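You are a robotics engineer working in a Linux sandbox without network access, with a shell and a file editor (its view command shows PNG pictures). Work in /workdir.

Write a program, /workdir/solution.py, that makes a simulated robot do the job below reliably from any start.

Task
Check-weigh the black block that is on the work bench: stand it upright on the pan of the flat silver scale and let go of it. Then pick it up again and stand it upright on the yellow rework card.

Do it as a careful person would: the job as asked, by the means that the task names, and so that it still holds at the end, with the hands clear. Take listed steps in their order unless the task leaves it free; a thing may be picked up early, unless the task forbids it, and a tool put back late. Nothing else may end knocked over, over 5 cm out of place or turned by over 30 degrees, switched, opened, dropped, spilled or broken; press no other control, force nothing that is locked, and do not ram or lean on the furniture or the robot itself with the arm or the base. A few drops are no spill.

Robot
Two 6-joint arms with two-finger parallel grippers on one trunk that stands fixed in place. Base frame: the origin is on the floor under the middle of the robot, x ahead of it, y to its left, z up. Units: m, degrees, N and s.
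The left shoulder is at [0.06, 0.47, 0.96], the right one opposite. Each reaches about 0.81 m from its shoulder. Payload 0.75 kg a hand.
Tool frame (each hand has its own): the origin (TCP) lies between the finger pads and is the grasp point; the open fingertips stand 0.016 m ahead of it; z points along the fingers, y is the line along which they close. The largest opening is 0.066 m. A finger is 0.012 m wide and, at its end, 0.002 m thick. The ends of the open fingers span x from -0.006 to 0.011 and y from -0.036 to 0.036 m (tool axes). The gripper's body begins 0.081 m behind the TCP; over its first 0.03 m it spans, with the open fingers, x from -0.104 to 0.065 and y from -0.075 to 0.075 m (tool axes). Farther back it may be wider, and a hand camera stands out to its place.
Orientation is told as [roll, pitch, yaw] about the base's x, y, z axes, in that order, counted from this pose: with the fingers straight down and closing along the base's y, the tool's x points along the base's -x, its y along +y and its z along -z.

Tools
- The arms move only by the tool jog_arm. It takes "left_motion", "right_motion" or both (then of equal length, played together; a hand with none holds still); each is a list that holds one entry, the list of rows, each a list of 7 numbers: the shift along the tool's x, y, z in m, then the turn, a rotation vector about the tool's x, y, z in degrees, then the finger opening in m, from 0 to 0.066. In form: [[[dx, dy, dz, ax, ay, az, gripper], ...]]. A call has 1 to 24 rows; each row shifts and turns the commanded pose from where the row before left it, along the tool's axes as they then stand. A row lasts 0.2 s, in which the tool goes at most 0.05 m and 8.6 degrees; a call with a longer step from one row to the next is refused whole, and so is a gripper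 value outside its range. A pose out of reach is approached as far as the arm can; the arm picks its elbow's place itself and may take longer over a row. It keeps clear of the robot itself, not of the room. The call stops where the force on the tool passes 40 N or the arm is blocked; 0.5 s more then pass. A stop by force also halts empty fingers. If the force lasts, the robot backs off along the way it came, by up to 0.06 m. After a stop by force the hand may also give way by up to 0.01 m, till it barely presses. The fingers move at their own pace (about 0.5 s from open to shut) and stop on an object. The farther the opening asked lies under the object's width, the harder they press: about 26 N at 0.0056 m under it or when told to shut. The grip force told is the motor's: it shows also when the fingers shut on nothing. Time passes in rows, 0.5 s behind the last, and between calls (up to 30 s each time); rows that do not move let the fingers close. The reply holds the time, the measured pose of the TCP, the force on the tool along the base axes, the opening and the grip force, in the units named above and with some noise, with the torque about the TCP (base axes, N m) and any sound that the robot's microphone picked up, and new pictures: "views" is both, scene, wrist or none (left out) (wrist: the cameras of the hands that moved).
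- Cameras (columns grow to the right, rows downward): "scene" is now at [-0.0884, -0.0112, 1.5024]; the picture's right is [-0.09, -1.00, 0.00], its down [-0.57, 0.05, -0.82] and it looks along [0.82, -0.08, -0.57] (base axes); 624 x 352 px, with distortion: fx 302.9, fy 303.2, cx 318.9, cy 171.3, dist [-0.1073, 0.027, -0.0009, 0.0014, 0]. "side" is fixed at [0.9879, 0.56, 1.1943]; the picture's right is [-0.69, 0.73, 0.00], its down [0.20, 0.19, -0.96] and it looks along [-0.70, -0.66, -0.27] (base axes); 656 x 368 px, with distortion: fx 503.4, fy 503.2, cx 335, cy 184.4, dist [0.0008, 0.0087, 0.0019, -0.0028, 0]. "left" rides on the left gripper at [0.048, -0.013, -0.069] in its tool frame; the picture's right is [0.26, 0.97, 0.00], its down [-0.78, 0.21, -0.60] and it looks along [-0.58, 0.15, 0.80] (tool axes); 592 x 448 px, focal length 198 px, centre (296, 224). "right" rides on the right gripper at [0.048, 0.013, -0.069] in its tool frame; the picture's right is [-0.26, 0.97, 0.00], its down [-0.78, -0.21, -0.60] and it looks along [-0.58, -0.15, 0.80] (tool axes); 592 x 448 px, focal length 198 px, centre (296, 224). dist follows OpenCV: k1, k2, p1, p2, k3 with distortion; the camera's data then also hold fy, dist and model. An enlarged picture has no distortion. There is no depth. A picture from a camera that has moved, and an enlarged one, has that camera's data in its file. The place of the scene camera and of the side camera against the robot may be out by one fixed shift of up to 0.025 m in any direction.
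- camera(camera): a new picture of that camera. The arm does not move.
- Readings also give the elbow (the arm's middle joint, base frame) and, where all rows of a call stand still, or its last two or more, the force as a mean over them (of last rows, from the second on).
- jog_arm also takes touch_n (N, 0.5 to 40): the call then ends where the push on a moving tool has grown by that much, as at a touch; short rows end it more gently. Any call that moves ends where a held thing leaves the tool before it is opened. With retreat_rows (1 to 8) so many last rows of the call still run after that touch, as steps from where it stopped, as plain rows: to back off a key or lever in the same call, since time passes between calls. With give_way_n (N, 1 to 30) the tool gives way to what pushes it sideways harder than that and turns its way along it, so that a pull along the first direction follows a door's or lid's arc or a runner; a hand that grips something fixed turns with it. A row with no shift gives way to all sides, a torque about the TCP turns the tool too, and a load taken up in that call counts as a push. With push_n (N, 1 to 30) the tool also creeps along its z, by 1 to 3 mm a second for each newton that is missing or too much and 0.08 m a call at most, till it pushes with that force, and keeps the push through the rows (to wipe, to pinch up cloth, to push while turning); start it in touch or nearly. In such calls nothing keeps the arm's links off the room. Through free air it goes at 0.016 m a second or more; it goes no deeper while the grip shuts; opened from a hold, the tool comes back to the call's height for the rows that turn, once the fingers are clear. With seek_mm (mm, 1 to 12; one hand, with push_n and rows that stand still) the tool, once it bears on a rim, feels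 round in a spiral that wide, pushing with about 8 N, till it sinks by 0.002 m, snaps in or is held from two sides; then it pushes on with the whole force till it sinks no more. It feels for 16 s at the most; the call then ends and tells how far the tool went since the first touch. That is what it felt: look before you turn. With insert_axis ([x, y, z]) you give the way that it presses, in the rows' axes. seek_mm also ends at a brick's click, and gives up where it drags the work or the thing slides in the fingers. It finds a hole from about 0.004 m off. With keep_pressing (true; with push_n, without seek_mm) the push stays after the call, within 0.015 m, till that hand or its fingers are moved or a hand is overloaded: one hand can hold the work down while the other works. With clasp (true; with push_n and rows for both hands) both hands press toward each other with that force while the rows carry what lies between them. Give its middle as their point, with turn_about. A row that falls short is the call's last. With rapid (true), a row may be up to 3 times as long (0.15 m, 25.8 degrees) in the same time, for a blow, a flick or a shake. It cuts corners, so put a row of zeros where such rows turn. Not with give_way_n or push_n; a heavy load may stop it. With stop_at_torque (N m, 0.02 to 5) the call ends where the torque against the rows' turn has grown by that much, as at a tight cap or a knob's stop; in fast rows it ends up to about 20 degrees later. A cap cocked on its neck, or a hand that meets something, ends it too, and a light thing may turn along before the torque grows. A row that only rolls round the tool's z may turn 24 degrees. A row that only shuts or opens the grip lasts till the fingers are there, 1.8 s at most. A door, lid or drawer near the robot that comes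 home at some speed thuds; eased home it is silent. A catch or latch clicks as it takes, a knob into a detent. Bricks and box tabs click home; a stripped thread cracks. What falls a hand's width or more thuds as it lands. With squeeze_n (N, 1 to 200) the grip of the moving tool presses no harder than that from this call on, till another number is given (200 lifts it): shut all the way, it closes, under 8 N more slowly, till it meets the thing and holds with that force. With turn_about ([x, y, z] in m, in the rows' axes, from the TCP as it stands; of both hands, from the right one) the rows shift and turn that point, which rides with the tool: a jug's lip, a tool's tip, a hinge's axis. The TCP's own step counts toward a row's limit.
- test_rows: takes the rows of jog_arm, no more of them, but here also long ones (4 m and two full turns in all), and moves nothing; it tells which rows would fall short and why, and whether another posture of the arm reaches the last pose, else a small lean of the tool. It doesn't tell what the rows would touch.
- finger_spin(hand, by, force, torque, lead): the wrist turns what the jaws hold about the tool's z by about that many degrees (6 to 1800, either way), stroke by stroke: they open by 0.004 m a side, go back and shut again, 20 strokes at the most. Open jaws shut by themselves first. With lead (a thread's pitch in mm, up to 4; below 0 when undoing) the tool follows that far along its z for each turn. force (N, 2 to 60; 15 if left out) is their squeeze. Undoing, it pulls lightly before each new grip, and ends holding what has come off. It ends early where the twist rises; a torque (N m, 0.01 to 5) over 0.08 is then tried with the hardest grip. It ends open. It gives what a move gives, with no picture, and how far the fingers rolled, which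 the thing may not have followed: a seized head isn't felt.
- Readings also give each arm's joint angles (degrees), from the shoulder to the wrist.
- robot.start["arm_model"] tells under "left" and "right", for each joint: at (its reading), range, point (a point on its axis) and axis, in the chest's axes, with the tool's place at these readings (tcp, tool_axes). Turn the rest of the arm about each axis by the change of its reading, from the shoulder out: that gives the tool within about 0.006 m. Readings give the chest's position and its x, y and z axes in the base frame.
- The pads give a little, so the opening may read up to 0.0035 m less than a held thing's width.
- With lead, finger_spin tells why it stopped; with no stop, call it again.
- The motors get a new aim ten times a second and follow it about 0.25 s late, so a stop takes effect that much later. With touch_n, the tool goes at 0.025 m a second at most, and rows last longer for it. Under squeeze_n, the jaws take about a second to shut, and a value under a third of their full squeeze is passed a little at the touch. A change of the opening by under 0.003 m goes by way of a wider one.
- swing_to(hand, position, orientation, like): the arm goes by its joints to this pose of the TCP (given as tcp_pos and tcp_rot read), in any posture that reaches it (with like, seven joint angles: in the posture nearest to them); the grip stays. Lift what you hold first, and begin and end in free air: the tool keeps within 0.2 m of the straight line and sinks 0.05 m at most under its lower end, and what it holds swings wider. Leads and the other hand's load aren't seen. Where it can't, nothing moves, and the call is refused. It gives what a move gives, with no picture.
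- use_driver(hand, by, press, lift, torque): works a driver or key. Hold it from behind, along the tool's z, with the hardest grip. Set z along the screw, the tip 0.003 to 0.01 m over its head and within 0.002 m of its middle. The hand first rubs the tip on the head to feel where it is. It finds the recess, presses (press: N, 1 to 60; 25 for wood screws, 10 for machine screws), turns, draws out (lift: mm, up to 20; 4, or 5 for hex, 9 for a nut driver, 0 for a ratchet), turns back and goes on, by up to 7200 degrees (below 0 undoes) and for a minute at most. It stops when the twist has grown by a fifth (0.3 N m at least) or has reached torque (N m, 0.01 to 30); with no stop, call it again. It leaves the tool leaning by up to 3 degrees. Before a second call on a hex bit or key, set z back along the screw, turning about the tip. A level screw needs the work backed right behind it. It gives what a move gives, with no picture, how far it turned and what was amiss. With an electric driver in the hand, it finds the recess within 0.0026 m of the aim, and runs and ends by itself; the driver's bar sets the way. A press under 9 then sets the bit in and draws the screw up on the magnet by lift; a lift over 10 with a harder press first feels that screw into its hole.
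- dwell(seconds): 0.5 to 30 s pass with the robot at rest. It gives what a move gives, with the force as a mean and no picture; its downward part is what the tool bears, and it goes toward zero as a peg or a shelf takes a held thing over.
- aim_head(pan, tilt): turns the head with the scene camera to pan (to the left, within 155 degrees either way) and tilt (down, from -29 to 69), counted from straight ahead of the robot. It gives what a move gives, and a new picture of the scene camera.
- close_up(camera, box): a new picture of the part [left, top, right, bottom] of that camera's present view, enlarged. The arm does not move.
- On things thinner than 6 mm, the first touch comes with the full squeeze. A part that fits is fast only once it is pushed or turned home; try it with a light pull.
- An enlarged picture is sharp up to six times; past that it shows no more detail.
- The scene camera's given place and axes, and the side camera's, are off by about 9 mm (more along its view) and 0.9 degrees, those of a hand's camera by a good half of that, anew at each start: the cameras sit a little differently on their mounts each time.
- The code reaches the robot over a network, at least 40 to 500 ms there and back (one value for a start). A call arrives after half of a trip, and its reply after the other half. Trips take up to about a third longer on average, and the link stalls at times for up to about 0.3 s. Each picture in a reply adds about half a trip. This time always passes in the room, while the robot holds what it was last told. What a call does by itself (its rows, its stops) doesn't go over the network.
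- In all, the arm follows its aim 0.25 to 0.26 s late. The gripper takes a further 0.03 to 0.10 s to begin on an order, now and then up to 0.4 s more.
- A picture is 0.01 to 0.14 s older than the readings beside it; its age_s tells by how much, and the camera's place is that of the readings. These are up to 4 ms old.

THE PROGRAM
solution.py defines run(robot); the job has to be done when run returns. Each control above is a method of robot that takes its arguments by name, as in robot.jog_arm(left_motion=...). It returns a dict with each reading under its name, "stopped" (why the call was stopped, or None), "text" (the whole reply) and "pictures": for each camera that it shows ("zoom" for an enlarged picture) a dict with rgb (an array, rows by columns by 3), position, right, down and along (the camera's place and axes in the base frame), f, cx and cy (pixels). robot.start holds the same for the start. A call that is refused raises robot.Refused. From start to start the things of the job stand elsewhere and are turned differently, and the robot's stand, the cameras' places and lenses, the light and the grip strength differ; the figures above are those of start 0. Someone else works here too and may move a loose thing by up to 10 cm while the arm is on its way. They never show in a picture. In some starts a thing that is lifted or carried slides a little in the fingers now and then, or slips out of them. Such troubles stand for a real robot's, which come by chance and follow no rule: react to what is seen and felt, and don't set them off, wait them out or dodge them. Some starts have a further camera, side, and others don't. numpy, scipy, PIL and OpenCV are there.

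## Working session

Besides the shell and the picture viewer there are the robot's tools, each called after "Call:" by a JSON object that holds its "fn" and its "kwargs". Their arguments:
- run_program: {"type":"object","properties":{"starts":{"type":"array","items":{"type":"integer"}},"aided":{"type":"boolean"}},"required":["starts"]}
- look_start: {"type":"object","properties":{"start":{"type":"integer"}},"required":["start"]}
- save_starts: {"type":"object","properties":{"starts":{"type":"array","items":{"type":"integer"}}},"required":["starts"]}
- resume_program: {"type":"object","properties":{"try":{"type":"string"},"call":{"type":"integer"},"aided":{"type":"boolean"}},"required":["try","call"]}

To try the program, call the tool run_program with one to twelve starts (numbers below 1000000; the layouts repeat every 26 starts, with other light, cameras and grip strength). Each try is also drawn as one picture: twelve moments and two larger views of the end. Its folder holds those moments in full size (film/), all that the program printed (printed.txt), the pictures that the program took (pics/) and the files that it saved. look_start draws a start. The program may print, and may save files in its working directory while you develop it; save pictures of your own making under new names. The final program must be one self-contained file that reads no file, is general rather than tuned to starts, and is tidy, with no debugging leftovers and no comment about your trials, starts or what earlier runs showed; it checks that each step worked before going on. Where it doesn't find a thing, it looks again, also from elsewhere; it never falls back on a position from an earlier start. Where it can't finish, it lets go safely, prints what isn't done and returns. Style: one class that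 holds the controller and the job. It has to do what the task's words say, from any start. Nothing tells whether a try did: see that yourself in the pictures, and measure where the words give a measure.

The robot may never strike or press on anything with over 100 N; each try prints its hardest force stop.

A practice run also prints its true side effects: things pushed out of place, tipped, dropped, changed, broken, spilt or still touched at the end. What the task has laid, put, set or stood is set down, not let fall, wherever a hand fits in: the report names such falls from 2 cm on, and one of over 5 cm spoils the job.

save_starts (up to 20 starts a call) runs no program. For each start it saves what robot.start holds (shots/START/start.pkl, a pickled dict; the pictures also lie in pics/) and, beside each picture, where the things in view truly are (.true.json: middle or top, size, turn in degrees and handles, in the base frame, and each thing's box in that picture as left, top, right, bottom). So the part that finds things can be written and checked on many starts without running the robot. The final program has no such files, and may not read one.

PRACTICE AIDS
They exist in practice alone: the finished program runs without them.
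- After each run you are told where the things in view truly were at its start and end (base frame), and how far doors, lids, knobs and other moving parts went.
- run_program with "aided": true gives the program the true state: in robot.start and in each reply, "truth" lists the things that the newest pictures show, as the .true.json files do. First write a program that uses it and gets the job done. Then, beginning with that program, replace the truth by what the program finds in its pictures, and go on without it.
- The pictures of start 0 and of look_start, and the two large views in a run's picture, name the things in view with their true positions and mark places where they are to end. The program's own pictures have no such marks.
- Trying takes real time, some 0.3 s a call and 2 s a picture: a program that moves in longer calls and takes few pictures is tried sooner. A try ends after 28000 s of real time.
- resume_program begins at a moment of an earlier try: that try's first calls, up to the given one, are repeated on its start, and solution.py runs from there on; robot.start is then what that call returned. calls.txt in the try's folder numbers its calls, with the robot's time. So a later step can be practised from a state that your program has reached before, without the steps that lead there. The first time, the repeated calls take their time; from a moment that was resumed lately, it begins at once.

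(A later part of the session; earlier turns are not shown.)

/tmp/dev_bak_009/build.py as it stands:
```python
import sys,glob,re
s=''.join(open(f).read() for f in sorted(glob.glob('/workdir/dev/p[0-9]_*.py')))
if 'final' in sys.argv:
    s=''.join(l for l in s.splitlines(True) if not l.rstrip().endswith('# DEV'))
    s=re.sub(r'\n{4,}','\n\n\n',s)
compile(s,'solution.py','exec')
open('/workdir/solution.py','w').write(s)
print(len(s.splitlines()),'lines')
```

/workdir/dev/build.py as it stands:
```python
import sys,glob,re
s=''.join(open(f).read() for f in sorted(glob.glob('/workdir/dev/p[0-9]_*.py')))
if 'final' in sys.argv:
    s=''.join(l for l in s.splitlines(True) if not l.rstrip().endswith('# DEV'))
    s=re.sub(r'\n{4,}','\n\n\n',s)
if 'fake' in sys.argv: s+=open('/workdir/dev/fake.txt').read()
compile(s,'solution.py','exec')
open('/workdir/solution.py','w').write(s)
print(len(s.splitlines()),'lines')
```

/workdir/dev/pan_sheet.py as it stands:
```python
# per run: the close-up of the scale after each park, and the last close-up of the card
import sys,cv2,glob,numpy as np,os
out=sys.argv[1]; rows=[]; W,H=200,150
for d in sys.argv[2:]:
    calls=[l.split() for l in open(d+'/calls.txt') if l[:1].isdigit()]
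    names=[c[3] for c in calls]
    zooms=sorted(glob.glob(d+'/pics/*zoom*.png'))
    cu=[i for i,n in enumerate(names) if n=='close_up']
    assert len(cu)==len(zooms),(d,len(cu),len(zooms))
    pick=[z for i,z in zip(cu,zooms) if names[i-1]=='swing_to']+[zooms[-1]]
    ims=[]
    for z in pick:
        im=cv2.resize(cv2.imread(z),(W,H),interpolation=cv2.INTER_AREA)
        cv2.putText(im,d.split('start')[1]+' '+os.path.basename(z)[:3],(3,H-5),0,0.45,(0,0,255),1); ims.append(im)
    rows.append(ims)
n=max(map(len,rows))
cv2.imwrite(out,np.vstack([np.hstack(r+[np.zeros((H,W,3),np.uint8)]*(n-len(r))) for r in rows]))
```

```bash
cd /workdir && time python3 dev/tl.py runs/010_* runs/011_start140 runs/014_* runs/016_* 2>&1 | grep -E "block|runs" | paste - - | sed 's/runs\///' | cut -c1-200; python3 dev/build.py final; awk 'length>120{print FILENAME":"NR": "length}' solution.py; cp solution.py dev/final_v2.py
```

```text
010_start113	  block: (-17,3,-1) (-18,0,-3) (-18,3,-1)
010_start140	  block: (-12,3,-2)
010_start167	  block: (-9,8,1) (-8,6,-1) (-11,4,-3) (-7,7,-1) (-10,5,1)
010_start194	  block: (-20,-8,1) (-27,-12,-2) (-22,-5,0) (-25,-4,1)
010_start222	  block: (-6,18,-1) (-5,17,-2) (-6,17,-3) (-5,17,-0) (-7,19,0)
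010_start250	  block: (0,15,-0) (-0,14,-1) (-5,11,-2) (-0,13,0) (-2,14,-0)
010_start277	  block: (-18,2,0) (-26,-2,-1) (-26,4,-2)
010_start304	  block: (-2,-6,0) (-1,-6,-2) (1,-7,-2)
010_start331	  block: (-12,4,2) (-14,3,-1) (-13,3,1) (-15,5,2)
010_start358	  block: (8,13,-0) (13,14,-4) (8,11,-0) (14,11,-0)
010_start386	  block: (3,26,-1) (9,36,-1) (3,28,1) (11,32,0)
010_start413	  block: (-2,6,0) (-3,6,-0) (-2,10,-2) (1,8,-2)
011_start140	  block: (-12,3,-2) (-13,3,-2) (-25,-3,-2) (-15,4,0) (-17,5,-0) (-17,5,-5)
014_start1001	  block: (11,8,-1) (12,7,-2) (10,8,0) (12,7,2)
014_start1003	  block: (-21,-6,-1) (-24,-10,-2) (-27,-6,-1) (-31,-8,0)
014_start1010	  block: (2,-9,-0) (-5,-15,1) (-4,-15,-2) (1,-10,0) (-4,-6,2)
014_start1012	  block: (-20,13,-1) (-18,9,-1) (-26,5,-3) (-19,10,-1) (-25,10,2)
014_start1013	  block: (-9,-18,-1) (-18,-22,-2) (-13,-16,-1) (-16,-15,0)
014_start993	  block: (-5,8,-0) (-5,7,-1) (-6,2,-3) (-7,8,-2)
016_start2029	  block: (-9,0,1) (-9,-0,1) (-20,-1,-1) (-9,3,1) (-17,8,3)
016_start2245	  block: (-9,14,-2) (-8,12,-6) (-9,15,-1)
971 lines
real	1m41.675s
user	3m19.855s
sys	0m1.164s
```

Call:
{"fn": "run_program", "kwargs": {"starts": [3002,3029,3056,3083,3110,3137,3164,3191,3218,3245,3272,3299]}}

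```text
start 3002: the program ran to its end; ended at 183 s after 176 calls; force stops 0; side effects: none; picture: runs/017_start3002/film.png
truly, at the start (base frame, m): black block middle [0.326, 0.119, 0.898], turned -122.0 degrees; parts scale pan top [0.548, 0.218, 0.868], turned -90.0 degrees; rework card middle [0.493, -0.099, 0.85], turned 43.0 degrees; parts scale tare button middle [0.444, 0.163, 0.869], slid to -0.0 (shut 0.0, open 0.002); parts scale middle [0.53, 0.218, 0.859], turned -90.0 degrees
truly, at the end (base frame, m): black block middle [0.501, -0.096, 0.898], turned 44.0 degrees; parts scale pan top [0.548, 0.218, 0.868], turned -90.0 degrees; rework card middle [0.493, -0.099, 0.85], turned 43.0 degrees; parts scale middle [0.53, 0.218, 0.859], turned -90.0 degrees; parts scale tare button middle [0.444, 0.163, 0.869], slid to -0.0 (shut 0.0, open 0.002); plug gauge middle [0.626, 0.573, 0.856], turned -78.0 degrees; line start button middle [0.725, -0.425, 0.943], slid to -0.0 (shut 0.0, open 0.004); oil cup middle [0.61, -0.67, 0.885], turned -90.0 degrees; stop button middle [0.725, -0.52, 0.943], slid to -0.0 (shut 0.0, open 0.004); pivot bush middle [0.648, -0.272, 0.863], turned -70.0 degrees; pivot bush middle [0.677, -0.303, 0.864], turned -76.0 degrees; reset button middle [0.725, -0.615, 0.943], slid to -0.0 (shut 0.0, open 0.004); pivot bush middle [0.652, -0.242, 0.863], turned -90.0 degrees; pivot bush middle [0.678, -0.258, 0.863], turned -50.0 degrees
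truly, parts that move: parts scale tare button slides from 0 (shut) to 2 (open) mm: -0 at the start, -0 to -0 on the way, -0 at the end; stop button slides from 0 (shut) to 4 (open) mm: -0 at the start, -0 to -0 on the way, -0 at the end; reset button slides from 0 (shut) to 4 (open) mm: -0 at the start, -0 to -0 on the way, -0 at the end; line start button slides from 0 (shut) to 4 (open) mm: -0 at the start, -0 to -0 on the way, -0 at the end
Done: the block was stood on the scale and now stands on the rework card.

start 3029: the program ran to its end; ended at 256 s after 207 calls; force stops 0; side effects: none; picture: runs/017_start3029/film.png
truly, at the start (base frame, m): black block middle [0.459, -0.083, 0.898], turned -69.0 degrees; parts scale pan top [0.586, 0.13, 0.868], turned -90.0 degrees; rework card middle [0.645, -0.091, 0.85], turned 29.0 degrees; parts scale tare button middle [0.482, 0.075, 0.869], slid to -0.0 (shut 0.0, open 0.002); parts scale middle [0.568, 0.13, 0.859], turned -90.0 degrees
truly, at the end (base frame, m): black block middle [0.631, -0.084, 0.898], turned -148.0 degrees; parts scale pan top [0.586, 0.13, 0.868], turned -90.0 degrees; rework card middle [0.645, -0.091, 0.85], turned 29.0 degrees; pivot bush middle [0.648, -0.322, 0.863], turned -70.0 degrees; plug gauge middle [0.664, 0.485, 0.856], turned -78.0 degrees; line start button middle [0.725, -0.475, 0.943], slid to -0.0 (shut 0.0, open 0.004); pivot bush middle [0.677, -0.353, 0.864], turned -76.0 degrees; pivot bush middle [0.652, -0.292, 0.863], turned -90.0 degrees; stop button middle [0.725, -0.57, 0.943], slid to -0.0 (shut 0.0, open 0.004); pivot bush middle [0.678, -0.308, 0.863], turned -50.0 degrees; oil cup middle [0.61, -0.72, 0.885], turned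 -90.0 degrees; parts bin middle [0.71, -0.32, 0.885], turned -90.0 degrees; pivot bush middle [0.724, -0.339, 0.864], turned 34.0 degrees; reset button middle [0.725, -0.665, 0.943], slid to -0.0 (shut 0.0, open 0.004)
truly, parts that move: parts scale tare button slides from 0 (shut) to 2 (open) mm: -0 at the start, -0 to -0 on the way, -0 at the end; line start button slides from 0 (shut) to 4 (open) mm: -0 at the start, -0 to -0 on the way, -0 at the end; stop button slides from 0 (shut) to 4 (open) mm: -0 at the start, -0 to -0 on the way, -0 at the end; far belt button slides from 0 (shut) to 4 (open) mm: -0 at the start, -0 to -0 on the way, -0 at the end; reset button slides from 0 (shut) to 4 (open) mm: -0 at the start, -0 to -0 on the way, -0 at the end
Done: the block was stood on the scale and now stands on the rework card.

start 3056: the program ran to its end; ended at 192 s after 184 calls; force stops 0; side effects: none; picture: runs/017_start3056/film.png
truly, at the start (base frame, m): black block middle [0.348, -0.054, 0.898], turned -45.0 degrees; parts scale pan top [0.548, 0.187, 0.868], turned -90.0 degrees; rework card middle [0.501, -0.138, 0.85], turned -93.0 degrees; parts scale tare button middle [0.444, 0.132, 0.869], slid to -0.0 (shut 0.0, open 0.002); parts scale middle [0.53, 0.187, 0.859], turned -90.0 degrees; pivot bush middle [0.648, -0.222, 0.863], turned -70.0 degrees; pivot bush middle [0.678, -0.208, 0.863], turned -50.0 degrees; pivot bush middle [0.677, -0.253, 0.864], turned -76.0 degrees; parts bin middle [0.71, -0.22, 0.885], turned -90.0 degrees; pivot bush middle [0.722, -0.184, 0.864], turned -131.0 degrees; pivot bush middle [0.724, -0.239, 0.864], turned 34.0 degrees
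truly, at the end (base frame, m): black block middle [0.507, -0.131, 0.898], turned -100.0 degrees; parts scale pan top [0.548, 0.187, 0.868], turned -90.0 degrees; rework card middle [0.501, -0.138, 0.85], turned -93.0 degrees; oil cup middle [0.61, -0.62, 0.885], turned -90.0 degrees; plug gauge middle [0.626, 0.542, 0.856], turned -78.0 degrees; stop button middle [0.725, -0.47, 0.943], slid to -0.0 (shut 0.0, open 0.004); parts scale middle [0.53, 0.187, 0.859], turned -90.0 degrees; line start button middle [0.725, -0.375, 0.943], slid to -0.0 (shut 0.0, open 0.004); parts scale tare button middle [0.444, 0.132, 0.869], slid to -0.0 (shut 0.0, open 0.002); reset button middle [0.725, -0.565, 0.943], slid to -0.0 (shut 0.0, open 0.004); pivot bush middle [0.648, -0.222, 0.863], turned -70.0 degrees; emergency stop button middle [0.725, -0.662, 0.965], slid to 0.0 (shut 0.0, open 0.007); pivot bush middle [0.677, -0.253, 0.864], turned -76.0 degrees
truly, parts that move: parts scale tare button slides from 0 (shut) to 2 (open) mm: -0 at the start, -0 to -0 on the way, -0 at the end; line start button slides from 0 (shut) to 4 (open) mm: -0 at the start, -0 to -0 on the way, -0 at the end; emergency stop button slides from 0 (shut) to 7 (open) mm: 0 at the start, 0 to 0 on the way, 0 at the end; stop button slides from 0 (shut) to 4 (open) mm: -0 at the start, -0 to -0 on the way, -0 at the end; reset button slides from 0 (shut) to 4 (open) mm: -0 at the start, -0 to -0 on the way, -0 at the end
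Done: the block was stood on the scale and now stands on the rework card.

start 3083: the program ran to its end; ended at 262 s after 182 calls; force stops 0; side effects: none; picture: runs/017_start3083/film.png
truly, at the start (base frame, m): black block middle [0.255, 0.137, 0.898], turned -94.0 degrees; parts scale pan top [0.458, 0.18, 0.868], turned -90.0 degrees; rework card middle [0.562, -0.043, 0.85], turned 149.0 degrees; parts scale tare button middle [0.354, 0.125, 0.869], slid to -0.0 (shut 0.0, open 0.002); parts scale middle [0.44, 0.18, 0.859], turned -90.0 degrees; plug gauge middle [0.536, 0.535, 0.856], turned -78.0 degrees; pivot bush middle [0.628, -0.258, 0.863], turned -50.0 degrees
truly, at the end (base frame, m): black block middle [0.567, -0.038, 0.898], turned -141.0 degrees; parts scale pan top [0.458, 0.18, 0.868], turned -90.0 degrees; rework card middle [0.562, -0.043, 0.85], turned 149.0 degrees; plug gauge middle [0.536, 0.535, 0.856], turned -78.0 degrees; line start button middle [0.675, -0.425, 0.943], slid to -0.0 (shut 0.0, open 0.004); stop button middle [0.675, -0.52, 0.943], slid to -0.0 (shut 0.0, open 0.004); oil cup middle [0.56, -0.67, 0.885], turned -90.0 degrees; parts scale middle [0.44, 0.18, 0.859], turned -90.0 degrees; pivot bush middle [0.598, -0.272, 0.863], turned -70.0 degrees; pivot bush middle [0.627, -0.303, 0.864], turned -76.0 degrees; reset button middle [0.675, -0.615, 0.943], slid to -0.0 (shut 0.0, open 0.004); pivot bush middle [0.602, -0.242, 0.863], turned -90.0 degrees; parts scale tare button middle [0.354, 0.125, 0.869], slid to -0.0 (shut 0.0, open 0.002); pivot bush middle [0.628, -0.258, 0.863], turned -50.0 degrees; parts bin middle [0.66, -0.27, 0.885], turned -90.0 degrees; pivot bush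 middle [0.674, -0.289, 0.864], turned 34.0 degrees
truly, parts that move: parts scale tare button slides from 0 (shut) to 2 (open) mm: -0 at the start, -0 to -0 on the way, -0 at the end; line start button slides from 0 (shut) to 4 (open) mm: -0 at the start, -0 to -0 on the way, -0 at the end; stop button slides from 0 (shut) to 4 (open) mm: -0 at the start, -0 to -0 on the way, -0 at the end; reset button slides from 0 (shut) to 4 (open) mm: -0 at the start, -0 to -0 on the way, -0 at the end; emergency stop button slides from 0 (shut) to 7 (open) mm: 0 at the start, 0 to 0 on the way, 0 at the end; far belt button slides from 0 (shut) to 4 (open) mm: -0 at the start, -0 to -0 on the way, -0 at the end
Done: the block was stood on the scale and now stands on the rework card.

start 3110: the program ran to its end; ended at 314 s after 244 calls; force stops 0; side effects: none; picture: runs/017_start3110/film.png
truly, at the start (base frame, m): black block middle [0.318, -0.112, 0.898], turned 61.0 degrees; parts scale pan top [0.548, 0.082, 0.868], turned -90.0 degrees; rework card middle [0.49, -0.096, 0.85], turned -85.0 degrees; parts scale tare button middle [0.444, 0.027, 0.869], slid to -0.0 (shut 0.0, open 0.002); parts scale middle [0.53, 0.082, 0.859], turned -90.0 degrees; pivot bush middle [0.678, -0.258, 0.863], turned -50.0 degrees; pivot bush middle [0.677, -0.303, 0.864], turned -76.0 degrees; parts bin middle [0.71, -0.27, 0.885], turned -90.0 degrees; pivot bush middle [0.722, -0.234, 0.864], turned -131.0 degrees
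truly, at the end (base frame, m): black block middle [0.494, -0.091, 0.898], turned 78.0 degrees; parts scale pan top [0.548, 0.082, 0.868], turned -90.0 degrees; rework card middle [0.49, -0.096, 0.85], turned -85.0 degrees; plug gauge middle [0.626, 0.437, 0.856], turned -78.0 degrees; line start button middle [0.725, -0.425, 0.943], slid to -0.0 (shut 0.0, open 0.004); oil cup middle [0.61, -0.67, 0.885], turned -90.0 degrees; stop button middle [0.725, -0.52, 0.943], slid to -0.0 (shut 0.0, open 0.004); pivot bush middle [0.648, -0.272, 0.863], turned -70.0 degrees; pivot bush middle [0.677, -0.303, 0.864], turned -76.0 degrees; reset button middle [0.725, -0.615, 0.943], slid to -0.0 (shut 0.0, open 0.004); pivot bush middle [0.652, -0.242, 0.863], turned -90.0 degrees; pivot bush middle [0.678, -0.258, 0.863], turned -50.0 degrees
truly, parts that move: parts scale tare button slides from 0 (shut) to 2 (open) mm: -0 at the start, -0 to -0 on the way, -0 at the end; line start button slides from 0 (shut) to 4 (open) mm: -0 at the start, -0 to -0 on the way, -0 at the end; stop button slides from 0 (shut) to 4 (open) mm: -0 at the start, -0 to -0 on the way, -0 at the end; reset button slides from 0 (shut) to 4 (open) mm: -0 at the start, -0 to -0 on the way, -0 at the end; far belt button slides from 0 (shut) to 4 (open) mm: -0 at the start, -0 to -0 on the way, -0 at the end
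Done: the block was stood on the scale and now stands on the rework card.

start 3137: the program ran to its end; ended at 131 s after 132 calls; force stops 0; side effects: none; picture: runs/017_start3137/film.png
truly, at the start (base frame, m): black block middle [0.349, 0.059, 0.898], turned 162.0 degrees; parts scale pan top [0.498, 0.358, 0.868], turned -90.0 degrees; rework card middle [0.624, 0.102, 0.85], turned -18.0 degrees; parts scale tare button middle [0.394, 0.303, 0.869], slid to -0.0 (shut 0.0, open 0.002); parts scale middle [0.48, 0.358, 0.859], turned -90.0 degrees; pivot bush middle [0.628, -0.208, 0.863], turned -50.0 degrees
truly, at the end (base frame, m): black block middle [0.629, 0.099, 0.898], turned 148.0 degrees; parts scale pan top [0.498, 0.358, 0.868], turned -90.0 degrees; rework card middle [0.624, 0.102, 0.85], turned -18.0 degrees; parts scale tare button middle [0.394, 0.303, 0.869], slid to -0.0 (shut 0.0, open 0.002); parts scale middle [0.48, 0.358, 0.859], turned -90.0 degrees; oil cup middle [0.56, -0.62, 0.885], turned -90.0 degrees; stop button middle [0.675, -0.47, 0.943], slid to -0.0 (shut 0.0, open 0.004); line start button middle [0.675, -0.375, 0.943], slid to -0.0 (shut 0.0, open 0.004); reset button middle [0.675, -0.565, 0.943], slid to -0.0 (shut 0.0, open 0.004); emergency stop button middle [0.675, -0.662, 0.965], slid to 0.0 (shut 0.0, open 0.007); pivot bush middle [0.627, -0.253, 0.864], turned -76.0 degrees; plug gauge middle [0.576, 0.713, 0.856], turned -78.0 degrees; near belt button middle [0.765, -0.47, 0.943], slid to -0.0 (shut 0.0, open 0.004); pivot bush middle [0.628, -0.208, 0.863], turned -50.0 degrees; far belt button middle [0.765, -0.375, 0.943], slid to -0.0 (shut 0.0, open 0.004); pivot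 bush middle [0.674, -0.24, 0.864], turned 34.0 degrees
truly, parts that move: parts scale tare button slides from 0 (shut) to 2 (open) mm: -0 at the start, -0 to -0 on the way, -0 at the end; stop button slides from 0 (shut) to 4 (open) mm: -0 at the start, -0 to -0 on the way, -0 at the end; line start button slides from 0 (shut) to 4 (open) mm: -0 at the start, -0 to -0 on the way, -0 at the end; reset button slides from 0 (shut) to 4 (open) mm: -0 at the start, -0 to -0 on the way, -0 at the end; emergency stop button slides from 0 (shut) to 7 (open) mm: 0 at the start, 0 to 0 on the way, 0 at the end; near belt button slides from 0 (shut) to 4 (open) mm: -0 at the start, -0 to -0 on the way, -0 at the end; far belt button slides from 0 (shut) to 4 (open) mm: -0 at the start, -0 to -0 on the way, -0 at the end
Done: the block was stood on the scale and now stands on the rework card.

start 3164: the program ran to its end; ended at 145 s after 122 calls; force stops 0; side effects: none; picture: runs/017_start3164/film.png
truly, at the start (base frame, m): black block middle [0.307, 0.169, 0.898], turned -100.0 degrees; parts scale pan top [0.498, 0.305, 0.868], turned -90.0 degrees; rework card middle [0.499, 0.117, 0.85], turned 138.0 degrees; parts scale tare button middle [0.394, 0.25, 0.869], slid to -0.0 (shut 0.0, open 0.002); parts scale middle [0.48, 0.305, 0.859], turned -90.0 degrees; pivot bush middle [0.602, -0.242, 0.863], turned -90.0 degrees
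truly, at the end (base frame, m): black block middle [0.503, 0.112, 0.898], turned -38.0 degrees; parts scale pan top [0.498, 0.305, 0.868], turned -90.0 degrees; rework card middle [0.499, 0.117, 0.85], turned 138.0 degrees; parts scale middle [0.48, 0.305, 0.859], turned -90.0 degrees; parts scale tare button middle [0.394, 0.25, 0.869], slid to -0.0 (shut 0.0, open 0.002); line start button middle [0.675, -0.425, 0.943], slid to -0.0 (shut 0.0, open 0.004); stop button middle [0.675, -0.52, 0.943], slid to -0.0 (shut 0.0, open 0.004); oil cup middle [0.56, -0.67, 0.885], turned -90.0 degrees; plug gauge middle [0.576, 0.66, 0.856], turned -78.0 degrees; reset button middle [0.675, -0.615, 0.943], slid to -0.0 (shut 0.0, open 0.004); pivot bush middle [0.627, -0.303, 0.864], turned -76.0 degrees; pivot bush middle [0.628, -0.258, 0.863], turned -50.0 degrees; parts bin middle [0.66, -0.27, 0.885], turned -90.0 degrees; pivot bush middle [0.674, -0.29, 0.864], turned 34.0 degrees; emergency stop button middle [0.675, -0.712, 0.965], slid to 0.0 (shut 0.0, open 0.007); far belt button middle [0.765, -0.425, 0.943], slid to -0.0 (shut 0.0, open 0.004)
truly, parts that move: parts scale tare button slides from 0 (shut) to 2 (open) mm: -0 at the start, -0 to -0 on the way, -0 at the end; line start button slides from 0 (shut) to 4 (open) mm: -0 at the start, -0 to -0 on the way, -0 at the end; stop button slides from 0 (shut) to 4 (open) mm: -0 at the start, -0 to -0 on the way, -0 at the end; reset button slides from 0 (shut) to 4 (open) mm: -0 at the start, -0 to -0 on the way, -0 at the end; emergency stop button slides from 0 (shut) to 7 (open) mm: 0 at the start, 0 to 0 on the way, 0 at the end; far belt button slides from 0 (shut) to 4 (open) mm: -0 at the start, -0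 to -0 on the way, -0 at the end; near belt button slides from 0 (shut) to 4 (open) mm: -0 at the start, -0 to -0 on the way, -0 at the end
Done: the block was stood on the scale and now stands on the rework card.

start 3191: the program ran to its end; ended at 192 s after 201 calls; force stops 0; side effects: none; picture: runs/017_start3191/film.png
truly, at the start (base frame, m): black block middle [0.354, -0.054, 0.898], turned 166.0 degrees; parts scale pan top [0.498, 0.19, 0.868], turned -90.0 degrees; rework card middle [0.567, -0.126, 0.85], turned -154.0 degrees; parts scale tare button middle [0.394, 0.135, 0.869], slid to -0.0 (shut 0.0, open 0.002); parts scale middle [0.48, 0.19, 0.859], turned -90.0 degrees
truly, at the end (base frame, m): black block middle [0.57, -0.123, 0.898], turned 31.0 degrees; parts scale pan top [0.498, 0.19, 0.868], turned -90.0 degrees; rework card middle [0.567, -0.126, 0.85], turned -154.0 degrees; plug gauge middle [0.576, 0.545, 0.856], turned -78.0 degrees; pivot bush middle [0.598, -0.372, 0.863], turned -70.0 degrees; pivot bush middle [0.602, -0.342, 0.863], turned -90.0 degrees; line start button middle [0.675, -0.525, 0.943], slid to -0.0 (shut 0.0, open 0.004); pivot bush middle [0.627, -0.403, 0.864], turned -76.0 degrees; pivot bush middle [0.628, -0.358, 0.863], turned -50.0 degrees; parts scale middle [0.48, 0.19, 0.859], turned -90.0 degrees; stop button middle [0.675, -0.62, 0.943], slid to -0.0 (shut 0.0, open 0.004); parts bin middle [0.66, -0.37, 0.885], turned -90.0 degrees; pivot bush middle [0.674, -0.389, 0.864], turned 34.0 degrees; parts scale tare button middle [0.394, 0.135, 0.869], slid to -0.0 (shut 0.0, open 0.002); pivot bush middle [0.672, -0.334, 0.864], turned -131.0 degrees; oil cup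 middle [0.56, -0.77, 0.885], turned -90.0 degrees
truly, parts that move: parts scale tare button slides from 0 (shut) to 2 (open) mm: -0 at the start, -0 to -0 on the way, -0 at the end; stop button slides from 0 (shut) to 4 (open) mm: -0 at the start, -0 to -0 on the way, -0 at the end; reset button slides from 0 (shut) to 4 (open) mm: -0 at the start, -0 to -0 on the way, -0 at the end; line start button slides from 0 (shut) to 4 (open) mm: -0 at the start, -0 to -0 on the way, -0 at the end
Done: the block was stood on the scale and now stands on the rework card.

start 3218: the program ran to its end; ended at 202 s after 192 calls; force stops 0; side effects: none; picture: runs/017_start3218/film.png
truly, at the start (base frame, m): black block middle [0.358, 0.0, 0.898], turned 95.0 degrees; parts scale pan top [0.548, 0.101, 0.868], turned -90.0 degrees; rework card middle [0.553, -0.107, 0.85], turned -85.0 degrees; parts scale tare button middle [0.444, 0.046, 0.869], slid to -0.0 (shut 0.0, open 0.002); parts scale middle [0.53, 0.101, 0.859], turned -90.0 degrees; pivot bush middle [0.652, -0.192, 0.863], turned -90.0 degrees; pivot bush middle [0.648, -0.222, 0.863], turned -70.0 degrees; pivot bush middle [0.678, -0.208, 0.863], turned -50.0 degrees; pivot bush middle [0.677, -0.253, 0.864], turned -76.0 degrees; parts bin middle [0.71, -0.22, 0.885], turned -90.0 degrees
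truly, at the end (base frame, m): black block middle [0.556, -0.103, 0.898], turned 69.0 degrees; parts scale pan top [0.548, 0.101, 0.868], turned -90.0 degrees; rework card middle [0.553, -0.107, 0.85], turned -85.0 degrees; plug gauge middle [0.626, 0.456, 0.856], turned -78.0 degrees; oil cup middle [0.61, -0.62, 0.885], turned -90.0 degrees; stop button middle [0.725, -0.47, 0.943], slid to -0.0 (shut 0.0, open 0.004); line start button middle [0.725, -0.375, 0.943], slid to -0.0 (shut 0.0, open 0.004); reset button middle [0.725, -0.565, 0.943], slid to -0.0 (shut 0.0, open 0.004); pivot bush middle [0.648, -0.222, 0.863], turned -70.0 degrees; emergency stop button middle [0.725, -0.662, 0.965], slid to 0.0 (shut 0.0, open 0.007); pivot bush middle [0.677, -0.253, 0.864], turned -76.0 degrees
truly, parts that move: parts scale tare button slides from 0 (shut) to 2 (open) mm: -0 at the start, -0 to -0 on the way, -0 at the end; stop button slides from 0 (shut) to 4 (open) mm: -0 at the start, -0 to -0 on the way, -0 at the end; line start button slides from 0 (shut) to 4 (open) mm: -0 at the start, -0 to -0 on the way, -0 at the end; reset button slides from 0 (shut) to 4 (open) mm: -0 at the start, -0 to -0 on the way, -0 at the end; emergency stop button slides from 0 (shut) to 7 (open) mm: 0 at the start, 0 to 0 on the way, 0 at the end; line direction switch turns from -40 (shut) to 40 (open) degrees: -40 at the start, -40 to -40 on the way, -40 at the end
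Done: the block was stood on the scale and now stands on the rework card.

start 3245: the program ran to its end; ended at 263 s after 248 calls; force stops 0; side effects: none; picture: runs/017_start3245/film.png
truly, at the start (base frame, m): black block middle [0.334, -0.176, 0.898], turned -13.0 degrees; parts scale pan top [0.548, 0.126, 0.868], turned -90.0 degrees; rework card middle [0.48, -0.085, 0.85], turned -109.0 degrees; parts scale tare button middle [0.444, 0.071, 0.869], slid to -0.0 (shut 0.0, open 0.002); parts scale middle [0.53, 0.126, 0.859], turned -90.0 degrees; pivot bush middle [0.648, -0.172, 0.863], turned -70.0 degrees; pivot bush middle [0.652, -0.142, 0.863], turned -90.0 degrees; pivot bush middle [0.678, -0.158, 0.863], turned -50.0 degrees; pivot bush middle [0.677, -0.203, 0.864], turned -76.0 degrees
truly, at the end (base frame, m): black block middle [0.485, -0.081, 0.898], turned 68.0 degrees; parts scale pan top [0.548, 0.126, 0.868], turned -90.0 degrees; rework card middle [0.48, -0.085, 0.85], turned -109.0 degrees; oil cup middle [0.61, -0.57, 0.885], turned -90.0 degrees; plug gauge middle [0.626, 0.481, 0.856], turned -78.0 degrees; stop button middle [0.725, -0.42, 0.943], slid to -0.0 (shut 0.0, open 0.004); reset button middle [0.725, -0.515, 0.943], slid to -0.0 (shut 0.0, open 0.004); line start button middle [0.725, -0.325, 0.943], slid to -0.0 (shut 0.0, open 0.004); emergency stop button middle [0.725, -0.612, 0.965], slid to 0.0 (shut 0.0, open 0.007); parts scale middle [0.53, 0.126, 0.859], turned -90.0 degrees
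truly, parts that move: parts scale tare button slides from 0 (shut) to 2 (open) mm: -0 at the start, -0 to -0 on the way, -0 at the end; line start button slides from 0 (shut) to 4 (open) mm: -0 at the start, -0 to -0 on the way, -0 at the end; emergency stop button slides from 0 (shut) to 7 (open) mm: 0 at the start, 0 to 0 on the way, 0 at the end; stop button slides from 0 (shut) to 4 (open) mm: -0 at the start, -0 to -0 on the way, -0 at the end; reset button slides from 0 (shut) to 4 (open) mm: -0 at the start, -0 to -0 on the way, -0 at the end
Done: the block was stood on the scale and now stands on the rework card.

start 3272: the program ran to its end; ended at 264 s after 230 calls; force stops 0; side effects: none; picture: runs/017_start3272/film.png
truly, at the start (base frame, m): black block middle [0.361, -0.078, 0.898], turned -23.0 degrees; parts scale pan top [0.498, 0.219, 0.868], turned -90.0 degrees; rework card middle [0.577, -0.082, 0.85], turned -35.0 degrees; parts scale tare button middle [0.394, 0.164, 0.869], slid to -0.0 (shut 0.0, open 0.002); parts scale middle [0.48, 0.219, 0.859], turned -90.0 degrees; pivot bush middle [0.602, -0.242, 0.863], turned -90.0 degrees
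truly, at the end (base frame, m): black block middle [0.585, -0.078, 0.898], turned 34.0 degrees; parts scale pan top [0.498, 0.219, 0.868], turned -90.0 degrees; rework card middle [0.577, -0.082, 0.85], turned -35.0 degrees; line start button middle [0.675, -0.425, 0.943], slid to -0.0 (shut 0.0, open 0.004); plug gauge middle [0.576, 0.574, 0.856], turned -78.0 degrees; parts scale middle [0.48, 0.219, 0.859], turned -90.0 degrees; stop button middle [0.675, -0.52, 0.943], slid to -0.0 (shut 0.0, open 0.004); oil cup middle [0.56, -0.67, 0.885], turned -90.0 degrees; parts scale tare button middle [0.394, 0.164, 0.869], slid to -0.0 (shut 0.0, open 0.002); pivot bush middle [0.598, -0.272, 0.863], turned -70.0 degrees; pivot bush middle [0.627, -0.303, 0.864], turned -76.0 degrees; reset button middle [0.675, -0.615, 0.943], slid to -0.0 (shut 0.0, open 0.004); pivot bush middle [0.602, -0.242, 0.863], turned -90.0 degrees; pivot bush middle [0.628, -0.258, 0.863], turned -50.0 degrees; parts bin middle [0.66, -0.27, 0.885], turned -90.0 degrees; pivot bush middle [0.674, -0.289, 0.864], turned 34.0 degrees
truly, parts that move: parts scale tare button slides from 0 (shut) to 2 (open) mm: -0 at the start, -0 to -0 on the way, -0 at the end; line start button slides from 0 (shut) to 4 (open) mm: -0 at the start, -0 to -0 on the way, -0 at the end; stop button slides from 0 (shut) to 4 (open) mm: -0 at the start, -0 to -0 on the way, -0 at the end; reset button slides from 0 (shut) to 4 (open) mm: -0 at the start, -0 to -0 on the way, -0 at the end; emergency stop button slides from 0 (shut) to 7 (open) mm: 0 at the start, 0 to 0 on the way, 0 at the end; far belt button slides from 0 (shut) to 4 (open) mm: -0 at the start, -0 to -0 on the way, -0 at the end; near belt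 button slides from 0 (shut) to 4 (open) mm: -0 at the start, -0 to -0 on the way, -0 at the end; line direction switch turns from -40 (shut) to 40 (open) degrees: -40 at the start, -40 to -40 on the way, -40 at the end
Done: the block was stood on the scale and now stands on the rework card.

start 3299: the program ran to its end; ended at 312 s after 226 calls; force stops 0; side effects: none; picture: runs/017_start3299/film.png
truly, at the start (base frame, m): black block middle [0.434, -0.044, 0.898], turned 83.0 degrees; parts scale pan top [0.548, 0.264, 0.868], turned -90.0 degrees; rework card middle [0.588, 0.03, 0.85], turned 164.0 degrees; parts scale tare button middle [0.444, 0.209, 0.869], slid to -0.0 (shut 0.0, open 0.002); parts scale middle [0.53, 0.264, 0.859], turned -90.0 degrees; oil cup middle [0.61, -0.62, 0.885], turned -90.0 degrees; air valve lever middle [0.59, -0.809, 0.849], turned to 0.0 degrees (shut 0.0, open 90.0); emergency stop button middle [0.725, -0.662, 0.965], slid to 0.0 (shut 0.0, open 0.007); reset button middle [0.725, -0.565, 0.943], slid to -0.0 (shut 0.0, open 0.004); stop button middle [0.725, -0.47, 0.943], slid to -0.0 (shut 0.0, open 0.004)
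truly, at the end (base frame, m): black block middle [0.591, 0.027, 0.898], turned 146.0 degrees; parts scale pan top [0.548, 0.264, 0.868], turned -90.0 degrees; rework card middle [0.588, 0.03, 0.85], turned 164.0 degrees; parts scale tare button middle [0.444, 0.209, 0.869], slid to -0.0 (shut 0.0, open 0.002); parts scale middle [0.53, 0.264, 0.859], turned -90.0 degrees; oil cup middle [0.61, -0.62, 0.885], turned -90.0 degrees; plug gauge middle [0.626, 0.619, 0.856], turned -78.0 degrees; stop button middle [0.725, -0.47, 0.943], slid to -0.0 (shut 0.0, open 0.004); line start button middle [0.725, -0.375, 0.943], slid to -0.0 (shut 0.0, open 0.004); reset button middle [0.725, -0.565, 0.943], slid to -0.0 (shut 0.0, open 0.004); pivot bush middle [0.648, -0.222, 0.863], turned -70.0 degrees; emergency stop button middle [0.725, -0.662, 0.965], slid to 0.0 (shut 0.0, open 0.007); pivot bush middle [0.677, -0.253, 0.864], turned -76.0 degrees
truly, parts that move: parts scale tare button slides from 0 (shut) to 2 (open) mm: -0 at the start, -0 to -0 on the way, -0 at the end; air valve lever turns from 0 (shut) to 90 (open) degrees: 0 at the start, 0 to 0 on the way, 0 at the end; emergency stop button slides from 0 (shut) to 7 (open) mm: 0 at the start, 0 to 0 on the way, 0 at the end; reset button slides from 0 (shut) to 4 (open) mm: -0 at the start, -0 to -0 on the way, -0 at the end; stop button slides from 0 (shut) to 4 (open) mm: -0 at the start, -0 to -0 on the way, -0 at the end; line start button slides from 0 (shut) to 4 (open) mm: -0 at the start, -0 to -0 on the way, -0 at the end
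Done: the block was stood on the scale and now stands on the rework card.
```

```bash
cd /workdir && cmp solution.py dev/final_v2.py && echo same; D=($(ls -d runs/017_*)); python3 dev/pan_sheet.py dev/pan017a.png ${D[@]:0:6}; python3 dev/pan_sheet.py dev/pan017b.png ${D[@]:6:6}; cat runs/017_*/printed.txt | sort | uniq -c
```

```text
same
     12 Done: the block was stood on the scale and now stands on the rework card.
```

View /workdir/dev/pan017a.png

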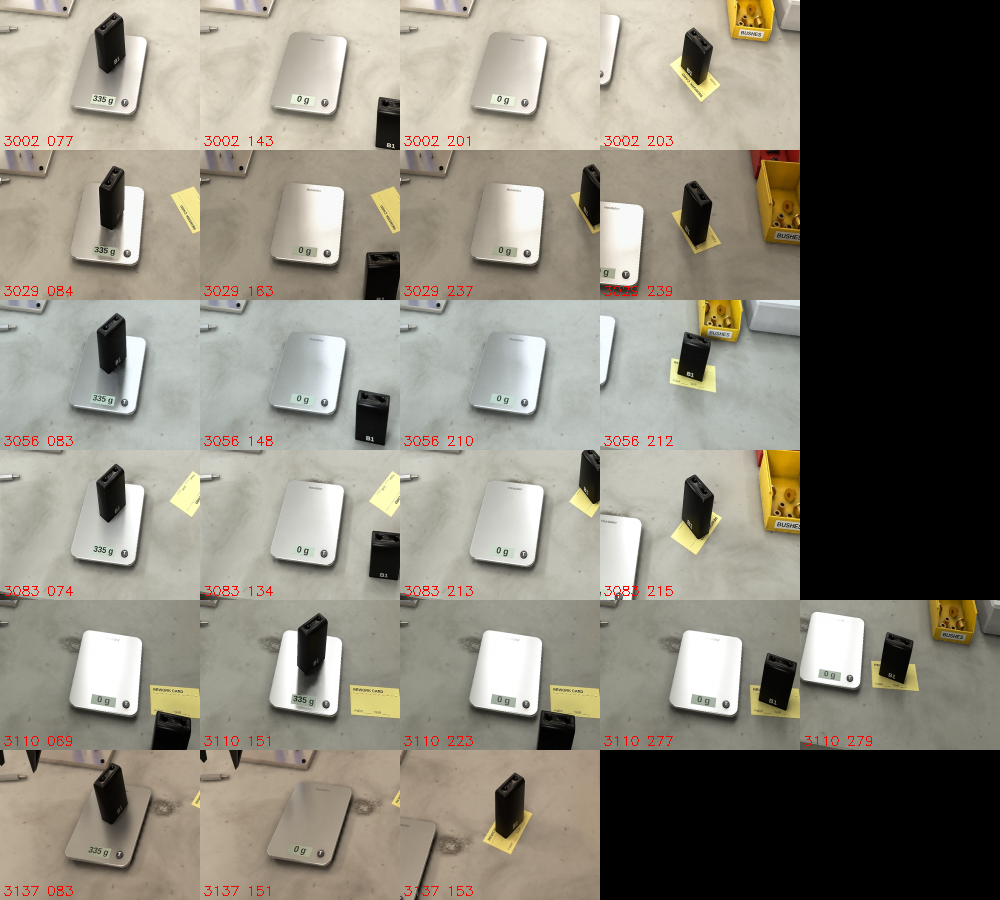

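View /workdir/dev/pan017b.png

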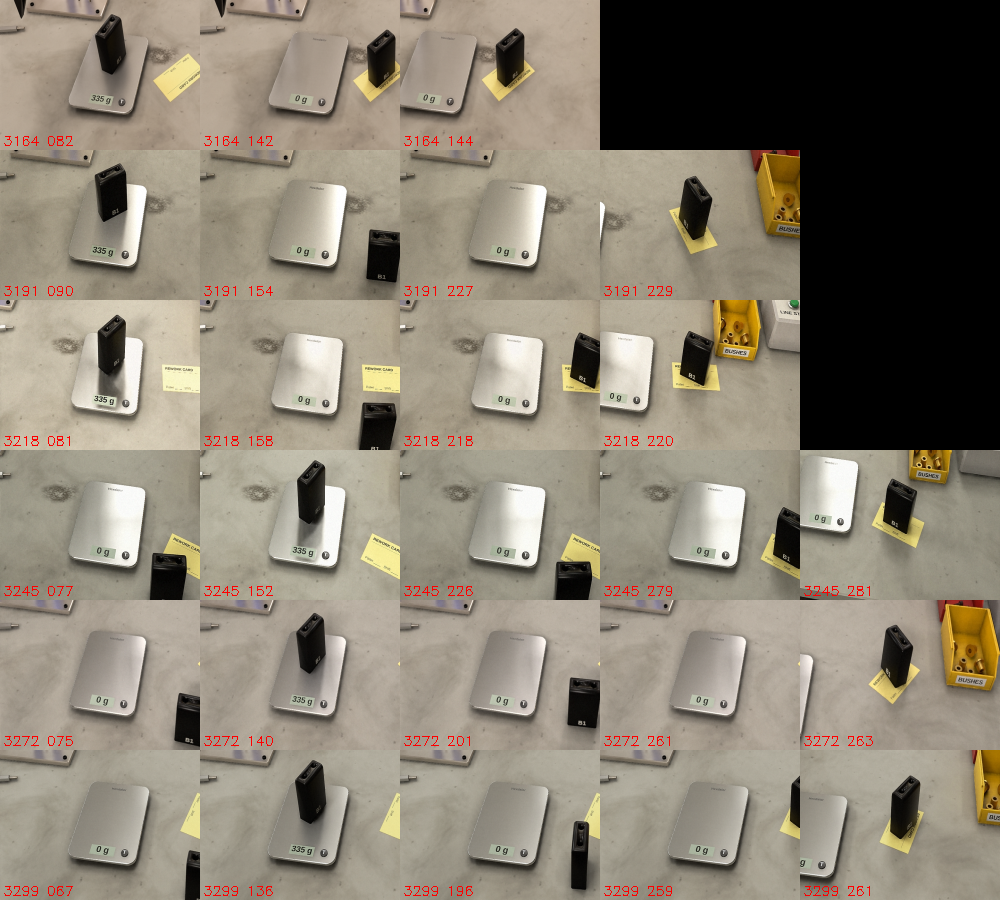

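```bash
cd /workdir && python3 dev/build.py
```

```text
1006 lines
```

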